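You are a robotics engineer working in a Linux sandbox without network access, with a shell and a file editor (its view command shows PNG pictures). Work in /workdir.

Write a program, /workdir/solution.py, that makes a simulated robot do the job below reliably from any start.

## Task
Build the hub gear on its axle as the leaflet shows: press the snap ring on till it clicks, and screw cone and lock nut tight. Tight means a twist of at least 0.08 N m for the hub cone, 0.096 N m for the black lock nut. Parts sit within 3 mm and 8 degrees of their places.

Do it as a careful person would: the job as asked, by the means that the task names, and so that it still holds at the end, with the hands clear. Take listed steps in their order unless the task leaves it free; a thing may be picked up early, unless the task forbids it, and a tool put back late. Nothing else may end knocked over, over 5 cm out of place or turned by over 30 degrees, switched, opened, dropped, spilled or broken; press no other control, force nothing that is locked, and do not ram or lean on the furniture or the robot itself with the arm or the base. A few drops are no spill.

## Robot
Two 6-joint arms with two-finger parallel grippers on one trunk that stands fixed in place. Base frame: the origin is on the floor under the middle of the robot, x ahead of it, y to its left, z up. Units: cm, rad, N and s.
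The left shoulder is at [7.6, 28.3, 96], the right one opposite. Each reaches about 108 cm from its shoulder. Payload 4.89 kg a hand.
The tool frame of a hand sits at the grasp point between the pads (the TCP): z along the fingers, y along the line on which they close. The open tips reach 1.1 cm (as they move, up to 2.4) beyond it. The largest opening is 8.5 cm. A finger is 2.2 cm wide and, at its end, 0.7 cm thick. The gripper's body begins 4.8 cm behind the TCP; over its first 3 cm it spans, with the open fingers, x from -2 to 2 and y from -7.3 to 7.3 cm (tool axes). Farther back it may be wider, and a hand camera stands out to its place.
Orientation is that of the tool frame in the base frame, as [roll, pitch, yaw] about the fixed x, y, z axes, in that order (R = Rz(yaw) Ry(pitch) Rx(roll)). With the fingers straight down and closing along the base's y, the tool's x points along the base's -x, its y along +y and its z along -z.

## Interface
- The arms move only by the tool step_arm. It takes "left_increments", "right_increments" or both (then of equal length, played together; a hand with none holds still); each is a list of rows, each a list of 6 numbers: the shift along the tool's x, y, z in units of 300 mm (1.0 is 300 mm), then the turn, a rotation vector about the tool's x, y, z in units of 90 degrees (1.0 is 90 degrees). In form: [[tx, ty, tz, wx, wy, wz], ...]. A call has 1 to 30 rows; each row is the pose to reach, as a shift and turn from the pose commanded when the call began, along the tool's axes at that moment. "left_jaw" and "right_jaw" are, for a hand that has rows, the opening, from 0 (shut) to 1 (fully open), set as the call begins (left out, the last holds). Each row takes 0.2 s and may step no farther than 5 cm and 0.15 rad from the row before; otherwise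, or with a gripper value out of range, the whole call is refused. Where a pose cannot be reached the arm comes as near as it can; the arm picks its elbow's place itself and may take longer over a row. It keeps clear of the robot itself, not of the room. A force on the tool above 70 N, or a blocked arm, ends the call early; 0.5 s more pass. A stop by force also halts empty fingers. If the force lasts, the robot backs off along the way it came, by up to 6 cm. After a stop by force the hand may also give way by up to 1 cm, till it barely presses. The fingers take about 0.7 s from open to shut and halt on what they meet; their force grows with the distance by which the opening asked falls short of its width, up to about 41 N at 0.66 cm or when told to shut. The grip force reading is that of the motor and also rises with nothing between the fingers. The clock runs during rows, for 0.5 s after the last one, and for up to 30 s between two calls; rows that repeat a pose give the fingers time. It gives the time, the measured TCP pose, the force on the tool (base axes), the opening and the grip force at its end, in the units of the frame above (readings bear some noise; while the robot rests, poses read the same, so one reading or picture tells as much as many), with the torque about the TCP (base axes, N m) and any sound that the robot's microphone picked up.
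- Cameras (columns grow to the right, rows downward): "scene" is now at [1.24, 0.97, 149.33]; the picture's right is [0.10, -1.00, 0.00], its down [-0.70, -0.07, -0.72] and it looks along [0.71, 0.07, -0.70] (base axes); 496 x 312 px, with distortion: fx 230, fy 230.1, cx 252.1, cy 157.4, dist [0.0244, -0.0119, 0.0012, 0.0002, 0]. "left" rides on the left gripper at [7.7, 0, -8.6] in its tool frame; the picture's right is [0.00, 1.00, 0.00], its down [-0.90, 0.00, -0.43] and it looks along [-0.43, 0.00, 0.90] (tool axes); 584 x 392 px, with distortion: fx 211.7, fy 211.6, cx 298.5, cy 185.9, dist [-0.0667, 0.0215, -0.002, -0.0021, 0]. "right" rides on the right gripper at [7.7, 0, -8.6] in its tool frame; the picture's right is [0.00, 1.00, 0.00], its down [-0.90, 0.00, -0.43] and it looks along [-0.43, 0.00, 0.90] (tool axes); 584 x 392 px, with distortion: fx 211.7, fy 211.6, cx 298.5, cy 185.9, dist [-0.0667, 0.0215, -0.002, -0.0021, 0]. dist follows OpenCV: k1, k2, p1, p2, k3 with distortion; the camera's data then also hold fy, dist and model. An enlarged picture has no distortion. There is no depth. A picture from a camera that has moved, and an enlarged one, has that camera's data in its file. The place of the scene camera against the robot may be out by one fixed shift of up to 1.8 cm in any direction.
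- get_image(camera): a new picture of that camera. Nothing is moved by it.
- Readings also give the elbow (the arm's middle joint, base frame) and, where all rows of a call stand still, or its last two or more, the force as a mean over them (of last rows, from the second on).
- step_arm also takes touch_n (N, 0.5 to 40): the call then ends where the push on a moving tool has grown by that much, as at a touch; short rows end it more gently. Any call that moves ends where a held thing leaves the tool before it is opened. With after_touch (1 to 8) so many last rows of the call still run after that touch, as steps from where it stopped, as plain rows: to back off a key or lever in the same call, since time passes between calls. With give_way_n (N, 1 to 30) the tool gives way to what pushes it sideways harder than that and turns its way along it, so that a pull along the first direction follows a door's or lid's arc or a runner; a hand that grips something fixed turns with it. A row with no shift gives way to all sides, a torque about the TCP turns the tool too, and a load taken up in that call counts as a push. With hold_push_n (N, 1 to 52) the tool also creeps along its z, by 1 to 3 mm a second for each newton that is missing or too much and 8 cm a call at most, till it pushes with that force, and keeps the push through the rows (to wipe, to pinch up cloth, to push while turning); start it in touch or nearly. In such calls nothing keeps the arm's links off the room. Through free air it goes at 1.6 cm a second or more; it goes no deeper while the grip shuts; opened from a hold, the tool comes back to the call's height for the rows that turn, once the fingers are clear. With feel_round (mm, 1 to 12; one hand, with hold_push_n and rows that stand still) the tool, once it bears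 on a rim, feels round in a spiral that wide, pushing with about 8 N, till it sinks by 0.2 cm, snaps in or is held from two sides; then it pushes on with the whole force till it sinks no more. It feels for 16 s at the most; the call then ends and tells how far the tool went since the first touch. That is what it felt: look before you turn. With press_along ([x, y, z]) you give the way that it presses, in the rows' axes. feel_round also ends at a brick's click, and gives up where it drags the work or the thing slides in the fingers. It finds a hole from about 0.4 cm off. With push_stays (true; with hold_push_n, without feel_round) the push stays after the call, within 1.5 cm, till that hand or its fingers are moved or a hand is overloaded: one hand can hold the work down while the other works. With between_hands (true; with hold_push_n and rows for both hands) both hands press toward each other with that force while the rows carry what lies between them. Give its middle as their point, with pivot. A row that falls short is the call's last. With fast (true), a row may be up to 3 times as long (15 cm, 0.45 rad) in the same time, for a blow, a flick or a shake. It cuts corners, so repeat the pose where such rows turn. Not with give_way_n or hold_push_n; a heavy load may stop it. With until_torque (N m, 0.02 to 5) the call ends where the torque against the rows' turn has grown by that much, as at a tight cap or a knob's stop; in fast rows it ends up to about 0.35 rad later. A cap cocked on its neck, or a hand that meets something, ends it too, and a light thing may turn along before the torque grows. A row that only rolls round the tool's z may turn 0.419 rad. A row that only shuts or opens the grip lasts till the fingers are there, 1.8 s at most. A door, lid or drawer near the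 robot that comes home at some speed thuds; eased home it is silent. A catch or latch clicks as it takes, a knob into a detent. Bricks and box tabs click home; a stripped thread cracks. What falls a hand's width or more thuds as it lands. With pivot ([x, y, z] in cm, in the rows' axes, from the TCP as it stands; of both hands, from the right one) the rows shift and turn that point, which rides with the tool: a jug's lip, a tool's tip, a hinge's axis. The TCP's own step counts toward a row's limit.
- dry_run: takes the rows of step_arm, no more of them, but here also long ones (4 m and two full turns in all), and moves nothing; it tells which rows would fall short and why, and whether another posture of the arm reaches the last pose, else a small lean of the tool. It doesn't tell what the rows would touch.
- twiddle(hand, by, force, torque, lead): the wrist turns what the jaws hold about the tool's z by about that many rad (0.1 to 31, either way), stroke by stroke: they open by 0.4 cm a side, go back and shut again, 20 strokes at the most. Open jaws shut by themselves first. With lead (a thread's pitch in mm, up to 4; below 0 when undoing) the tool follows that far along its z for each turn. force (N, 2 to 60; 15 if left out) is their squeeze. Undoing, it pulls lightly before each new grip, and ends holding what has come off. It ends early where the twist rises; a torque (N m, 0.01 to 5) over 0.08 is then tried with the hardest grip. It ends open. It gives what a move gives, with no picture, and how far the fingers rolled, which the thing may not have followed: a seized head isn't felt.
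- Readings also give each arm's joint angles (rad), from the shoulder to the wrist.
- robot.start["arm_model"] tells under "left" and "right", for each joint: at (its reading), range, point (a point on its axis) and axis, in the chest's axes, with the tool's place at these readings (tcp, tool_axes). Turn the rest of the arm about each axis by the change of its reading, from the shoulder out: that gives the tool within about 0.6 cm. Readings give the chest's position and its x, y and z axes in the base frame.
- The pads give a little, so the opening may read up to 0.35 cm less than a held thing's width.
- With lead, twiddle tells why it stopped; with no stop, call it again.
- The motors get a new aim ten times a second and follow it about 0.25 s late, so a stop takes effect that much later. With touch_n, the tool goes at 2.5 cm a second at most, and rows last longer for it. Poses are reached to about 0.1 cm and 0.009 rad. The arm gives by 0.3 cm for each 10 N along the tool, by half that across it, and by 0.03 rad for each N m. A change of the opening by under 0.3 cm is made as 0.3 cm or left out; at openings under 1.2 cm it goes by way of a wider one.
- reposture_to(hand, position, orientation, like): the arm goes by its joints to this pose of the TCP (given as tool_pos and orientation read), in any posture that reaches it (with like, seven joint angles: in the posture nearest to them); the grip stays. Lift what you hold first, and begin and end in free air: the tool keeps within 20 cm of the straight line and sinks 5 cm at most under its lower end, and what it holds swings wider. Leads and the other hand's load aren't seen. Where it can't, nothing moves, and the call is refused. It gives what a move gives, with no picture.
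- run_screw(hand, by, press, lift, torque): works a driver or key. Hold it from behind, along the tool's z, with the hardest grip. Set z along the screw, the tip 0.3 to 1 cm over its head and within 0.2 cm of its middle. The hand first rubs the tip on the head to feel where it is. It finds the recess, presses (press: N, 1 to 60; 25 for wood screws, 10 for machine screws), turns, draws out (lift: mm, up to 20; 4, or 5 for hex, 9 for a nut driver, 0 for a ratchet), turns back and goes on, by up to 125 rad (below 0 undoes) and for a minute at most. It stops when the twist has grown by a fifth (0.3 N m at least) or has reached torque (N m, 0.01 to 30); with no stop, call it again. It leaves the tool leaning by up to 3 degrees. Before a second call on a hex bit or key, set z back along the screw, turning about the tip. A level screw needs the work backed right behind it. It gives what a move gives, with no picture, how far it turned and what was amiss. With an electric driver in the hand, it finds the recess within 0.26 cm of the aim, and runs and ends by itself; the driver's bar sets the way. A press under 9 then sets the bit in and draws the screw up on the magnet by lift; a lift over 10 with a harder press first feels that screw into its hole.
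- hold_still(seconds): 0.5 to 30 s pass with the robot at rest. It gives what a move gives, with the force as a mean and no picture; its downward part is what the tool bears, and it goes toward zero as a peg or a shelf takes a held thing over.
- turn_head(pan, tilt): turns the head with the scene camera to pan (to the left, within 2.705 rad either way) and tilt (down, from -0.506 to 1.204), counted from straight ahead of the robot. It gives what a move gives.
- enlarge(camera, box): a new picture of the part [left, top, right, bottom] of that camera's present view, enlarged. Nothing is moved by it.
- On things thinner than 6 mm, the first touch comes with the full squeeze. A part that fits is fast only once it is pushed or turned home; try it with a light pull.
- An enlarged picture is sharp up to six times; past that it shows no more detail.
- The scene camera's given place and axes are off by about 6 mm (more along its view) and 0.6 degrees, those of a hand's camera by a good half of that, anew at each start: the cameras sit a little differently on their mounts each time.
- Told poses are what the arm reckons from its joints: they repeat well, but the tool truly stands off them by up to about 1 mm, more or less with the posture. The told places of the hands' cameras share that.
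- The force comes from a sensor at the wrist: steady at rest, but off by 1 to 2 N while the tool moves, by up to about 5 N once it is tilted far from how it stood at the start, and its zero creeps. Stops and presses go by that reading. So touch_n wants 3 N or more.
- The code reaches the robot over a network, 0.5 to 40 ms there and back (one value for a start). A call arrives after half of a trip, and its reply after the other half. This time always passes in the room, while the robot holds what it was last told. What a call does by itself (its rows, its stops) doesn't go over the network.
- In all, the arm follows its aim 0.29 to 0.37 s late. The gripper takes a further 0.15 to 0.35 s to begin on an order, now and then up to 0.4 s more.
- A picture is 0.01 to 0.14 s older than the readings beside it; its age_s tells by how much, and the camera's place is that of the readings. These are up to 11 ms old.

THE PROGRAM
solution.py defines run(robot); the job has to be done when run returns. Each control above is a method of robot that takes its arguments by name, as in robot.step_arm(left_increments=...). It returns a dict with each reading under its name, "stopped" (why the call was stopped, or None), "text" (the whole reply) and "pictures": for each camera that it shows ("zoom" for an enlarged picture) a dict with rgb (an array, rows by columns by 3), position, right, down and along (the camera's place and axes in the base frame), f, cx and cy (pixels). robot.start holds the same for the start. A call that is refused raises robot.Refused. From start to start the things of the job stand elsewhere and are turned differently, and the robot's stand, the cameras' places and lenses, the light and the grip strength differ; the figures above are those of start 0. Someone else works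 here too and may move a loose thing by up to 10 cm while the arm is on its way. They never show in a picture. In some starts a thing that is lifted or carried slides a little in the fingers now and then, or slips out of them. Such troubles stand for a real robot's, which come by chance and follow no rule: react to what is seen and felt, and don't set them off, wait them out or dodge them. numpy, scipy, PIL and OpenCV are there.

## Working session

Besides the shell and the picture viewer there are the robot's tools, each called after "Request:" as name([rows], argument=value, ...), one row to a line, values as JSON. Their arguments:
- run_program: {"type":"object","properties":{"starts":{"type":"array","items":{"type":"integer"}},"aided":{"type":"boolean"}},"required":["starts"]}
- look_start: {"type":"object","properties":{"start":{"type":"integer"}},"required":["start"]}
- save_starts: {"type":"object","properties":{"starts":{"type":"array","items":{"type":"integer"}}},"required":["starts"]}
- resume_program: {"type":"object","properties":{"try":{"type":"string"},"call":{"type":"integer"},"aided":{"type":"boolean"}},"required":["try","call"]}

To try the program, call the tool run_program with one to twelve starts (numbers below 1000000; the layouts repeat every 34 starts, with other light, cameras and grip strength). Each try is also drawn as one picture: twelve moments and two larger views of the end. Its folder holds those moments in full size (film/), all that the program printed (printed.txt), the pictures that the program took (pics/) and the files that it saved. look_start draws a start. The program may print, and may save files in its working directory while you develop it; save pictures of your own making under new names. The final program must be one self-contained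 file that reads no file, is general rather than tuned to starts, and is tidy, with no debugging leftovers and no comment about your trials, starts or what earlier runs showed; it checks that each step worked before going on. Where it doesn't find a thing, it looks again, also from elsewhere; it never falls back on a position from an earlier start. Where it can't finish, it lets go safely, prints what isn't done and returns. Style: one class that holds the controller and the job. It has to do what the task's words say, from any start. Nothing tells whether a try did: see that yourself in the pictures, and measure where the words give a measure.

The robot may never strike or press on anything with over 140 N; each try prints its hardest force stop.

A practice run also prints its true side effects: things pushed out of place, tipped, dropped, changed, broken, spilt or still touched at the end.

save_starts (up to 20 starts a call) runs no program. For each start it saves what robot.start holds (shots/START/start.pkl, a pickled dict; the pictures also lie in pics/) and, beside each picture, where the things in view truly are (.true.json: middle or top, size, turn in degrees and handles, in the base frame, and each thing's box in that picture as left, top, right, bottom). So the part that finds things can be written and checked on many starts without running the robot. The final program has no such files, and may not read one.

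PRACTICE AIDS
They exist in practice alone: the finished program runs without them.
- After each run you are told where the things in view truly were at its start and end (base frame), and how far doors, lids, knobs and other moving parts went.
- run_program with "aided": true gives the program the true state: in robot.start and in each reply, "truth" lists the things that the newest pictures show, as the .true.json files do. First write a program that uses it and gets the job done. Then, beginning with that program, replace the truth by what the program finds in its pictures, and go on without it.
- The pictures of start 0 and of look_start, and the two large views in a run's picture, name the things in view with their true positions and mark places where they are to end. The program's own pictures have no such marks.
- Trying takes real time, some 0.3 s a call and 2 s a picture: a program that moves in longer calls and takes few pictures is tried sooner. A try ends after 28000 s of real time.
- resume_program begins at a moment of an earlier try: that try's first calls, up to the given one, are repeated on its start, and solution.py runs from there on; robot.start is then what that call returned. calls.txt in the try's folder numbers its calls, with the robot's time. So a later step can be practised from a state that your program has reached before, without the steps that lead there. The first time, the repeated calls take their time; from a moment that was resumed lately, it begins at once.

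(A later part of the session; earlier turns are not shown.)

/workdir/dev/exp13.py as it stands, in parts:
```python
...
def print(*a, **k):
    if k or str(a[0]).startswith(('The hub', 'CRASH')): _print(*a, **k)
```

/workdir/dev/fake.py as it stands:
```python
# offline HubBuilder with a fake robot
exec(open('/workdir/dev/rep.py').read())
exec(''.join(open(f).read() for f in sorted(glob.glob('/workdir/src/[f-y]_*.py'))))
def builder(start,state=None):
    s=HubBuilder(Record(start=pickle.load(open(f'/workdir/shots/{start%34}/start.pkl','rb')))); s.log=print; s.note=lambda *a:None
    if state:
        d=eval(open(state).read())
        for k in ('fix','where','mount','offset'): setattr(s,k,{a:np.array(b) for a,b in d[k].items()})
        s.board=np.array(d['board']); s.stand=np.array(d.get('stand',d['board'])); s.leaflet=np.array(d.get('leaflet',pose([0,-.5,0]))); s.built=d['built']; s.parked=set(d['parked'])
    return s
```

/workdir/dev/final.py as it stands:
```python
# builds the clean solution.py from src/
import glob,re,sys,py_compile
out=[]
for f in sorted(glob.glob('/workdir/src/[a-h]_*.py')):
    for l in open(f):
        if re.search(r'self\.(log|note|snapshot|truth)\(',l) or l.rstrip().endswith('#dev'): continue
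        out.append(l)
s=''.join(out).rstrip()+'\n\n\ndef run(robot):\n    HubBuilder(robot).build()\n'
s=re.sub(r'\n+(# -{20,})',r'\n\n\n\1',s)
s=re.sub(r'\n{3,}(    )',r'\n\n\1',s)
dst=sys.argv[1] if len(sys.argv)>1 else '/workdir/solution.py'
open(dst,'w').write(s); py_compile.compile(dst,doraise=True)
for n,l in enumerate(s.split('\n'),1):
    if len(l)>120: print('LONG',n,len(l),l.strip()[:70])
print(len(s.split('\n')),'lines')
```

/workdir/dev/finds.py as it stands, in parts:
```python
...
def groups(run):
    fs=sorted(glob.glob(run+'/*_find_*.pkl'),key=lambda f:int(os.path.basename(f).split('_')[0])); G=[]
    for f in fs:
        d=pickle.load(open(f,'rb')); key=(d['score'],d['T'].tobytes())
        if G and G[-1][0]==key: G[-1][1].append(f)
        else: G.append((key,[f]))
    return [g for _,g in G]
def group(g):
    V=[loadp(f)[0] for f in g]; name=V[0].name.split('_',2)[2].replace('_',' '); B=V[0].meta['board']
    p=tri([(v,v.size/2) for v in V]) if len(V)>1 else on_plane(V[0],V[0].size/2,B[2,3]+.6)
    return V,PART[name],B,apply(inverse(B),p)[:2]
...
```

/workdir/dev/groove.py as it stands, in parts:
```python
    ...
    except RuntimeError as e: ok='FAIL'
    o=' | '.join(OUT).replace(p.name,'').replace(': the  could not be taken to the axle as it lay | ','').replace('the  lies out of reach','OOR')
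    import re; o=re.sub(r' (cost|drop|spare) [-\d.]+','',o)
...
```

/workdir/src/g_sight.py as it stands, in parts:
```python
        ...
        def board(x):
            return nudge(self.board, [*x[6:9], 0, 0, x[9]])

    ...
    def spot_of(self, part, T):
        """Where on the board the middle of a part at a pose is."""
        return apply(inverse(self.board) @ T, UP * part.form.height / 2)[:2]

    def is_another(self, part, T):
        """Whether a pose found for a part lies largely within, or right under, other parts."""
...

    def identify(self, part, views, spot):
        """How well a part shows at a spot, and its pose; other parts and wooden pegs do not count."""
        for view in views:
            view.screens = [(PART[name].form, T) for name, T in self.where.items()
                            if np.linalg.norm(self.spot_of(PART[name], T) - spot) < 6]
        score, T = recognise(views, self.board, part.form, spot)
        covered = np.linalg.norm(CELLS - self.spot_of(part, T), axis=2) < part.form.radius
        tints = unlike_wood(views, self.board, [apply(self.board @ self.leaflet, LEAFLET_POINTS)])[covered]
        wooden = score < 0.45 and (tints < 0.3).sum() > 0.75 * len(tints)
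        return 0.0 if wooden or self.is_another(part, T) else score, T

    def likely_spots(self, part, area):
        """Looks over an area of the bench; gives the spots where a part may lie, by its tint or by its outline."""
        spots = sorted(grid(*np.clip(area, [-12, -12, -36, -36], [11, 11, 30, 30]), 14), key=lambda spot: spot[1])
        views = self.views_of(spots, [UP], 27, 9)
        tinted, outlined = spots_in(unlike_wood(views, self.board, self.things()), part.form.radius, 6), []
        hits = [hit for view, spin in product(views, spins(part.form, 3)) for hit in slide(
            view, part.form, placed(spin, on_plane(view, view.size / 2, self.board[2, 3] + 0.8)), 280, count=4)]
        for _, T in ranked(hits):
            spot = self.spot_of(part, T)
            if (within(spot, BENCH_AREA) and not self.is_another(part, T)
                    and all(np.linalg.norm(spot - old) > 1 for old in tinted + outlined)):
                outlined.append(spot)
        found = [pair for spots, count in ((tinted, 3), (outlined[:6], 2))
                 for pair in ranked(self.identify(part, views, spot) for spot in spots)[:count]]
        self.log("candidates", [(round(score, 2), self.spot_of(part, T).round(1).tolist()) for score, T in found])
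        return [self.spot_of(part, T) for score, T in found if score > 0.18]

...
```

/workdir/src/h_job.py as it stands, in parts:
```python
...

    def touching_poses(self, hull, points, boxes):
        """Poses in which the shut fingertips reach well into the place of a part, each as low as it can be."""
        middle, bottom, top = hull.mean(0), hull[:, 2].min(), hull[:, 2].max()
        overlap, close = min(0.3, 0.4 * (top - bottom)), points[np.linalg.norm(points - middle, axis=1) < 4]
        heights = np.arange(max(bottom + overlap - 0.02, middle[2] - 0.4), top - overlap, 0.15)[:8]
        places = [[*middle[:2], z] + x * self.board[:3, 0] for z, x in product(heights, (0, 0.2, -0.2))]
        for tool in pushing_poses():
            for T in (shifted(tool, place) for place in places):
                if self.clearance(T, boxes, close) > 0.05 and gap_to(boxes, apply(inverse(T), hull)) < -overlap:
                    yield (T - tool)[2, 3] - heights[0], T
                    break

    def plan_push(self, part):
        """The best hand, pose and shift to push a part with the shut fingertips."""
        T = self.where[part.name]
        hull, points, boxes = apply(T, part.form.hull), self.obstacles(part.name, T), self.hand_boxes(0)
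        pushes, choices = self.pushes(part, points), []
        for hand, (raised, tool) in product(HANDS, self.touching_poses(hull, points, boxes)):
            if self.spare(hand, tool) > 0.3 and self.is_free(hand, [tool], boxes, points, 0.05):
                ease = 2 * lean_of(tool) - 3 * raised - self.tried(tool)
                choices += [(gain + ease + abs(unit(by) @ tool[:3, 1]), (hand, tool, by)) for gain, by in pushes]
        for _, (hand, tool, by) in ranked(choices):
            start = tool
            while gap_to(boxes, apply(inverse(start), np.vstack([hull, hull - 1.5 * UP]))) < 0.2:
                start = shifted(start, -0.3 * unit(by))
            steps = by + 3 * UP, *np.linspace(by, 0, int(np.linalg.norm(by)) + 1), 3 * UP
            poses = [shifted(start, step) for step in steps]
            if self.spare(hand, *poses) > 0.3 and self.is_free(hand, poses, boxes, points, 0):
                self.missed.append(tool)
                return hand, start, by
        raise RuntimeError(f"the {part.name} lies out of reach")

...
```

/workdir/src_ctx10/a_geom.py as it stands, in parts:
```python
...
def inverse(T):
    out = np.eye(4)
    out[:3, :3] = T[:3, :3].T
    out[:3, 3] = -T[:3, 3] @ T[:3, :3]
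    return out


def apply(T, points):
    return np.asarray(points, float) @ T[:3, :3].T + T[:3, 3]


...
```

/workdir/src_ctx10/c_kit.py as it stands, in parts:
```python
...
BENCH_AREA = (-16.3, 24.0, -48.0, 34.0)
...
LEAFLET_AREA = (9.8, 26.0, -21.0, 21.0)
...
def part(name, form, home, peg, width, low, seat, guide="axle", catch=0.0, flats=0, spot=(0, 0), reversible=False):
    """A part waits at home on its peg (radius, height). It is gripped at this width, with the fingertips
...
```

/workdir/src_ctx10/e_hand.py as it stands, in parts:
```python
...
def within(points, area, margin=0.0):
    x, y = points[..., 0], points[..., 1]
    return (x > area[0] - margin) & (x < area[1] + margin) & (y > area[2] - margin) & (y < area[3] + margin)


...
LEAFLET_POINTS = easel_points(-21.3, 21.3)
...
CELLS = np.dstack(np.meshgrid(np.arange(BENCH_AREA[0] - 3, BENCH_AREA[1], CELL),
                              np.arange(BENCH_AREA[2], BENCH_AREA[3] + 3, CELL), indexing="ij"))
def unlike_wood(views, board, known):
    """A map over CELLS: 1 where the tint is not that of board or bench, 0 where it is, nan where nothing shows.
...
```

```bash
cd /workdir && python3 - <<'E'
s=open('src/h_job.py').read()
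old=s[s.index('    def touching_poses(self'):s.index('        overlap, close = min(0.3')]
new='''    def touching_poses(self, part, points, boxes):
        """Poses in which the shut fingertips reach well into the place of a part, each as low as it can be."""
        hull = np.vstack([apply(self.where[part.name], part.form.hull * [share, share, 1]) for share in (1, 0.3)])
        middle, bottom, top = hull.mean(0), hull[:, 2].min(), hull[:, 2].max()
'''
s=s.replace(old,new).replace("self.touching_poses(hull, points, boxes)","self.touching_poses(part, points, boxes)")
open('src/h_job.py','w').write(s)
s=open('src/g_sight.py').read()
s=s.replace('''"""How well a part shows at a spot, and its pose; other parts and wooden pegs do not count."""''','''"""How well a part shows at a spot, and its pose; other parts, wooden pegs and drawings do not count."""''')
s=s.replace("""        return 0.0 if wooden or self.is_another(part, T) else score, T
""","""        drawn = within(apply(inverse(self.board @ self.leaflet) @ T, part.form.hull), LEAFLET_AREA).all()
        return 0.0 if wooden or drawn or self.is_another(part, T) else score, T
""")
s=s.replace("""            if (within(spot, BENCH_AREA) and not self.is_another(part, T)
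                    and all(np.linalg.norm(spot - old) > 1 for old in tinted + outlined)):""","""            if (within(spot, BENCH_AREA) and not within(spot - self.leaflet[:2, 3], LEAFLET_AREA, -0.5)
                    and not self.is_another(part, T)
                    and all(np.linalg.norm(spot - old) > 1 for old in tinted + outlined)):""")
open('src/g_sight.py','w').write(s)
E
cat dev/finds.py; cat dev/rep.py | head -30; (W=200 timeout 550 python3 dev/groove.py -1 14 > /tmp/a.txt 2>&1 &  timeout 550 python3 dev/mc.py 1000 1012 > /tmp/b.txt 2>&1; wait); cut -c1-260 /tmp/a.txt; grep -c ' ok ' /tmp/b.txt; grep -E 'FAIL|PUSH|Error|STEP|REACH' /tmp/b.txt | cut -c1-300
```

```text
# finds.py [filter] -> re-run recognise on saved find groups
exec(open('/workdir/dev/fake.py').read())
def groups(run):
    fs=sorted(glob.glob(run+'/*_find_*.pkl'),key=lambda f:int(os.path.basename(f).split('_')[0])); G=[]
    for f in fs:
        d=pickle.load(open(f,'rb')); key=(d['score'],d['T'].tobytes())
        if G and G[-1][0]==key: G[-1][1].append(f)
        else: G.append((key,[f]))
    return [g for _,g in G]
def group(g):
    V=[loadp(f)[0] for f in g]; name=V[0].name.split('_',2)[2].replace('_',' '); B=V[0].meta['board']
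    p=tri([(v,v.size/2) for v in V]) if len(V)>1 else on_plane(V[0],V[0].size/2,B[2,3]+.6)
    return V,PART[name],B,apply(inverse(B),p)[:2]
def true_of(V,part,B,spot):
    c=[t for t in (V[-1].meta['truth'] or []) if t['name']==part.name.rstrip(' 1234')]
    if not c: return None
    t=min(c,key=lambda t:np.linalg.norm(apply(inverse(B),t['centre'])[:2]-spot)); return apply(inverse(B),t['centre']),t['tilt']
if __name__=='__main__':
  for run in sorted(glob.glob('runs/021_start*')):
    for g in groups(run):
        V,part,B,spot=group(g); tr=true_of(V,part,B,spot); T0=V[0].meta['T']
        m=apply(inverse(B)@T0,UP*part.form.height/2)
        print(run[9:],V[0].name,len(V),'%.2f'%V[0].meta['score'],'lean %.0f'%np.degrees(lean_of(T0)),tr and 'off-spot %.1f err %.2f z %.1f tilt %s'%(np.linalg.norm(tr[0][:2]-spot),np.linalg.norm((tr[0]-m)[:2]),tr[0][2],tr[1]))
exec(open('/workdir/dev/off.py').read())
import re
def replies(run):
    out=[]
    for blk in open(run+'/replies.txt').read().split('## ')[1:]:
        L=blk.strip().split('\n'); n,c,a=L[0].split(' ',2); d=dict(n=int(n),control=c,args=eval(a),other=[])
        for l in L[1:]:
            k,_,v=l.partition(': ')
            try: d[k]=eval(v)
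            except Exception: d['other'].append(l)
        out.append(d)
    return out
def tool(d,h): return pose(d[h+'_tool_pos'],Rotation.from_euler('xyz',d[h+'_orientation']).as_rotvec())
def tb(k):
    tr=json.load(open(glob.glob(f'/workdir/shots/{k}/pics/*scene.true.json')[0])); tr=tr if isinstance(tr,list) else tr['things']
    A=[];Q=[]
    for p in LANDMARKS:
        c=[t for t in tr if t['name']==p.name]
        if c: A.append(p.home[:2,3]);Q.append(c[0]['centre'][:2])
    A=np.array(A);Q=np.array(Q);a=A-A.mean(0);b=Q-Q.mean(0);th=np.arctan2((a[:,0]*b[:,1]-a[:,1]*b[:,0]).sum(),(a*b).sum())
    return pose([*Q.mean(0),75.2],UP*th)@pose([*-A.mean(0),0])

def tiles(run):
    V=[loadp(f)[0] for f in sorted(glob.glob(run+'/*tile.pkl'))]
    st=eval(open(sorted(glob.glob(run+'/state_*'),key=os.path.getmtime)[0]).read())
    for v in V:
        h=min(HANDS,key=lambda h:np.abs((inverse(v.told)@v.camera-st['fix'][h])[:3,:3]).sum())
        blind_fingers(v,v.camera@inverse(np.array(st['mount'][h])@st['fix'][h]),8.5)
    return V,st
def truths(k):
-1 29 ok hub cone [8.3 0.7] 115 [92. -5.] 10s :: PUSH left 45.0 [-0. 24.  0.] | PLAN  left lean 75 gap 0.28 | ASIDE [-8.5  0.5  0.4] 35.0 140.0 | PLAN  left lean 30 gap -0.01
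0 25 ok clutch spring [8.4 4.5] 88 [97.  2.] 18s :: PUSH left 20.0 [-0.  19.5  0. ] | PLAN  left lean 90 gap 0.00 | ASIDE [-9.5 -4.4  0.7] 90.0 180.0 | PLAN  left lean 55 gap 0.27
1 14 ok hub sprocket [5.7 2.3] 0 [98. 16.] 11s :: PUSH left 20.0 [0.  4.5 0. ] | PLAN  left lean 10 gap 0.26
2 25 ok planet gear 1 [ 8.5 -2.9] 98 [97. -5.] 14s :: PUSH right 32.0 [  0.  -22.5   0. ] | PUSH right 10.0 [ 0. -9.  0.] | PLAN  right lean 55 gap 0.22
3 24 ok planet gear 2 [8.4 2.9] 34 [96. 13.] 12s :: PUSH left 32.0 [-0. 21.  0.] | PLAN  left lean 37 gap 0.14
4 22 ok hub cone [ 8.5 11.6] 54 [81. 37.] 2s :: PLAN  left lean 90 gap 0.10 | ASIDE [-10.5  -0.5   0.4] 35.0 125.0 | PLAN  left lean 0 gap 0.21
5 20 ok planet carrier [ 7.4 -1.7] 3 [85. -0.] 2s :: PLAN  right lean 0 gap 0.30
6 13 ok clutch spring [  8.4 -17.9] 91 [92.  0.] 14s :: PUSH right 32.0 [ -0.  -16.5   0. ] | PLAN  right lean 55 gap 0.04
7 28 FAIL ball cage [ 6.8 -1.9] 0 [ 83. -10.] 184s :: PUSH left 20.0 [-0.  16.5  0. ] | PUSH left 0.0 [ 0. -3.  0.] | PUSH left 10.0 [-0.  3.  0.] | PUSH left 0.0 [ 0. -3.  0.] | PUSH left 0.0 [-0.  3.  0.] | PUSH left 0.0 [ 0. -3.  0.] | PUSH left 0.0 [
8 21 ok planet gear 3 [ 8.2 -9.5] 51 [ 93. -14.] 6s :: PLAN  right lean 105 gap 0.02 | ASIDE [-8.5  0.5  0.4] 30.0 105.0 | PLAN  right lean 45 gap 0.44
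9 13 ok lock nut [  8.6 -11.6] 90 [92.  7.] 5s :: PUSH right 20.0 [ -0.  -22.5   0. ] | PLAN  left lean 55 gap 0.03
10 23 ok planet gear 4 [ 8.5 -5.5] 1 [99. 13.] 14s :: PUSH left 20.0 [ 0.  25.5  0. ] | PUSH left 10.0 [0.  4.5 0. ] | PLAN  left lean 10 gap 0.06
11 3 ok snap ring [7.  8.6] 180 [93. 18.] 1s :: PLAN  left lean 0 gap 0.07
12 18 ok lock nut [8.5 5.2] 110 [87.  3.] 10s :: PUSH left 32.0 [-0.  19.5  0. ] | PLAN  left lean 60 gap 0.01 | ASIDE [-8.5  0.5  0.3] 20.0 140.0 | PLAN  right lean 37 gap 0.28
13 26 ok snap ring [7.6 6.7] 175 [97. 22.] 13s :: PLAN  left lean 15 gap -0.02 | ASIDE [ -5.2 -20.9   0.8] 0.0 165.0 | PLAN  left lean 30 gap 0.39
72
```

```bash
cd /workdir && (timeout 500 python3 dev/dry.py 4 > /tmp/a.txt 2>&1 & timeout 500 python3 dev/dry.py 14 > /tmp/b.txt 2>&1; wait); tail -n 6 /tmp/a.txt /tmp/b.txt | cut -c1-200; (timeout 400 python3 dev/mc.py 2000 2012 > /tmp/a.txt 2>&1 & timeout 400 python3 dev/mc.py 2012 2024 > /tmp/b.txt 2>&1; wait); cat /tmp/a.txt /tmp/b.txt | sed 's/: the  could not be taken to the axle as it lay | //g; s/the  lies out of reach/OOR/g' | cut -c1-170
```

```text
==> /tmp/a.txt <==
  File "<string>", line 480, in find
  File "<string>", line 447, in identify
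  File "/workdir/src/e_hand.py", line 126, in unlike_wood
    mask = view.blind.copy()
           ^^^^^^^^^^
AttributeError: 'types.SimpleNamespace' object has no attribute 'blind'

==> /tmp/b.txt <==
  File "<string>", line 480, in find
  File "<string>", line 447, in identify
  File "/workdir/src/e_hand.py", line 126, in unlike_wood
    mask = view.blind.copy()
           ^^^^^^^^^^
AttributeError: 'types.SimpleNamespace' object has no attribute 'blind'
2000 4 ok ball ring [ 11.6 -30. ] 0 [92. -7.] :: PLAN  right lean 10 cost 1.8 gap 0.41 drop 0.0 spare 1.9
2001 0 ok driver [ 16.2 -28.7] 0 [102. -26.] :: PLAN  right lean 16 cost 1.9 gap 0.90 drop 0.0 spare 3.3
2002 17 ok hub cone [ 15.9 -28. ] 0 [101. -24.] :: PLAN  right lean 10 cost 1.6 gap 0.78 drop 0.0 spare 4.0
2003 16 ok clutch spring [16.  31.3] 0 [89. 50.] :: PLAN  left lean 0 cost 0.3 gap 0.51 drop 0.0 spare 11.0
2004 14 ok planet carrier [14.2 27.1] 0 [102.  44.] :: PLAN  left lean 10 cost 2.6 gap 0.23 drop 1.8 spare 5.2
2005 5 ok gear ring [11.7 30.8] 0 [87. 51.] :: PLAN  left lean 0 cost 0.5 gap 0.97 drop 0.1 spare 12.5
2006 2 ok ball ring [ 19.2 -26.2] 0 [106. -14.] :: PLAN  right lean 45 cost 4.4 gap 0.21 drop 0.0 spare 5.0
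2007 7 ok driver [ 17.6 -27. ] 0 [ 95. -53.] :: PLAN  right lean 0 cost 0.3 gap 0.37 drop 0.0 spare 9.2
2008 13 ok hub cone [ 14.8 -31.3] 0 [100. -11.] :: PLAN  right lean 23 cost 6.7 gap 0.73 drop 0.0 spare 0.9
2009 18 ok clutch spring [19.3 27. ] 0 [100.  26.] :: PLAN  left lean 10 cost 1.2 gap 0.36 drop 0.0 spare 11.2
2010 15 ok planet carrier [11.1 25. ] 0 [93. 31.] :: PLAN  left lean 15 cost 2.6 gap 0.25 | ASIDE [-7.6  4.4  0. ] 0.0 165.0 | PLAN  left lean 0 cost 1.0 gap 0.52 drop 1.
2011 14 ok gear ring [17.2 25.9] 0 [106.  41.] :: PLAN  left lean 30 cost 2.9 gap 0.41 drop 0.0 spare 5.0
2012 17 ok ball ring [ 12.6 -33.8] 0 [ 94. -31.] :: PLAN  right lean 10 cost 1.2 gap 0.34 drop 0.0 spare 3.2
2013 9 ok driver [ 13.1 -33. ] 0 [104. -21.] :: PLAN  right lean 30 cost 3.0 gap 0.70 drop 0.0 spare 3.8
2014 7 ok hub cone [ 12.8 -25.7] 0 [ 92. -51.] :: PLAN  right lean 0 cost 0.5 gap 0.53 drop 0.0 spare 8.2
2015 16 ok clutch spring [21.  31.3] 0 [91. 51.] :: PLAN  left lean 5 cost 0.6 gap 0.42 drop 0.0 spare 16.3
2016 4 ok planet carrier [12.6 25.9] 0 [82. 49.] :: PLAN  left lean 0 cost 1.4 gap 0.30 drop 1.8 spare 18.7
2017 8 ok gear ring [17.3 31.5] 0 [105.  14.] :: PLAN  left lean 30 cost 3.0 gap 0.79 drop 0.0 spare 3.2
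2018 5 ok ball ring [ 11.5 -25.4] 0 [93. -4.] :: PLAN  right lean 23 cost 4.1 gap 0.03 drop 0.0 spare 2.9
2019 5 ok driver [ 13.5 -29.2] 0 [ 97. -10.] :: PLAN  right lean 16 cost 2.2 gap 0.40 drop 0.0 spare 2.6
2020 0 ok hub cone [ 19.4 -29.8] 0 [106. -25.] :: PLAN  right lean 23 cost 5.2 gap 0.74 drop 0.0 spare 6.8
2021 15 ok clutch spring [16.9 25. ] 0 [100.  32.] :: PLAN  left lean 37 cost 3.3 gap 0.31 drop 0.0 spare 7.0
2022 14 ok planet carrier [20.9 32. ] 0 [109.  47.] :: PLAN  left lean 37 cost 3.5 gap 0.31 drop 0.0 spare 2.9
2023 8 ok gear ring [11.3 30. ] 0 [97. 10.] :: PLAN  left lean 23 cost 2.5 gap 0.78 drop 0.0 spare 3.7
```

```bash
cd /workdir && python3 - <<'E'
s=open('src/g_sight.py').read()
a=s.index("        covered = np.linalg.norm(CELLS - self.spot_of(part, T), axis=2) < part.form.radius"); b=s.index("    def likely_spots")
s=s[:a]+'''        drawn = within(apply(inverse(self.board @ self.leaflet) @ T, part.form.hull), LEAFLET_AREA).all()
        false = drawn or self.is_another(part, T) or (score < 0.45 and self.is_wooden(part, T, views))
        return 0.0 if false else score, T

'''+s[b:]
s=s.replace("    def identify(self",'''    def is_wooden(self, part, T, views):
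        """Whether the place that a part would cover has the tint of board or bench."""
        chart = unlike_wood(views, self.board, [apply(self.board @ self.leaflet, LEAFLET_POINTS)])
        tints = chart[np.linalg.norm(CELLS - self.spot_of(part, T), axis=2) < part.form.radius]
        return (tints < 0.3).sum() > 0.75 * len(tints)

    def identify(self''').replace("false = drawn","mistaken = drawn").replace("0.0 if false else","0.0 if mistaken else")
open('src/g_sight.py','w').write(s)
E
cat > dev/t.py <<'E'
__name__='x'; exec(open('/workdir/dev/finds.py').read())
from collections import Counter
C=Counter()
for run in sorted(glob.glob('runs/023_start*'))[:8]+['runs/029_start0','runs/029_start14']:
    k=int(run.split('start')[1]); s=builder(k,sorted(glob.glob(run+'/state_*'))[0])
    for g in groups(run)[:30]:
        V,part,B,spot=group(g); T=V[0].meta['T']; sc=V[0].meta['score']
        cov=np.linalg.norm(CELLS-s.spot_of(part,T),axis=2)<part.form.radius
        old=(unlike_wood(V,s.board,[])[cov]<.3).sum()>.75*cov.sum(); new=s.is_wooden(part,T,V)
        drawn=within(apply(inverse(s.board@s.leaflet)@T,part.form.hull),LEAFLET_AREA).all()
        C[bool(old),bool(new),bool(drawn)]+=1
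        if (old!=new or drawn) and (sc>.3 or not drawn): print(run[5:],V[0].name,'%.2f'%sc,s.spot_of(part,T).round(1),old,new,drawn)
print(C)
E
(python3 dev/t.py > /tmp/a.txt 2>&1 &  timeout 500 python3 dev/dry.py 4 14 > /tmp/b.txt 2>&1; wait); cat /tmp/a.txt; tail -n 12 /tmp/b.txt | cut -c1-200
```

```text
029_start0 008_find_hub_cone 0.75 [ 8.5 -3.6] True False False
029_start0 025_find_lock_nut 0.72 [ 8.5 -3.4] True False False
029_start0 078_find_planet_gear_1 0.69 [8.4 0.2] True False False
029_start0 093_find_planet_gear_1 0.00 [8.8 1.5] True False False
029_start0 100_find_planet_gear_1 0.00 [8.7 1.5] True False False
029_start14 005_find_sun_gear 0.00 [9.6 1. ] True False False
029_start14 041_find_sun_gear 0.00 [10.  21.4] True False False
029_start14 064_find_lock_washer 0.00 [10.  19.1] True False False
029_start14 070_find_lock_washer 0.00 [9.8 6.8] True False False
029_start14 079_find_lock_washer 0.56 [ 11.4 -10.4] False False True
029_start14 082_find_lock_washer 0.56 [ 11.4 -10.3] False False True
029_start14 085_find_lock_washer 0.52 [ 11.4 -10.4] False False True
029_start14 088_find_lock_washer 0.51 [ 11.4 -10.3] False False True
029_start14 091_find_lock_washer 0.52 [ 11.4 -10.2] False False True
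029_start14 094_find_lock_washer 0.58 [ 11.4 -10.4] False False True
Counter({(False, False, False): 174, (True, True, False): 42, (False, False, True): 9, (True, False, False): 9, (True, False, True): 1})
The hub is built.
4 341 3019 37s
REACH hub cone -0.14807106710127016 ['screw', 'run_down', 'move', 'follow']
REACH hub cone -0.14807106710125595 ['persist', 'screw', 'move', 'follow']
The hub is built.
14 353 3597 53s
```

```bash
cd /workdir && python3 dev/final.py && wc -l solution.py && grep -nE "self\.(log|note|snapshot|truth)|#dev|traceback|pickle|open\(" solution.py; python3 -m pyflakes solution.py 2>/dev/null; cp solution.py final_030.py
```

```text
1955 lines
1954 solution.py
```

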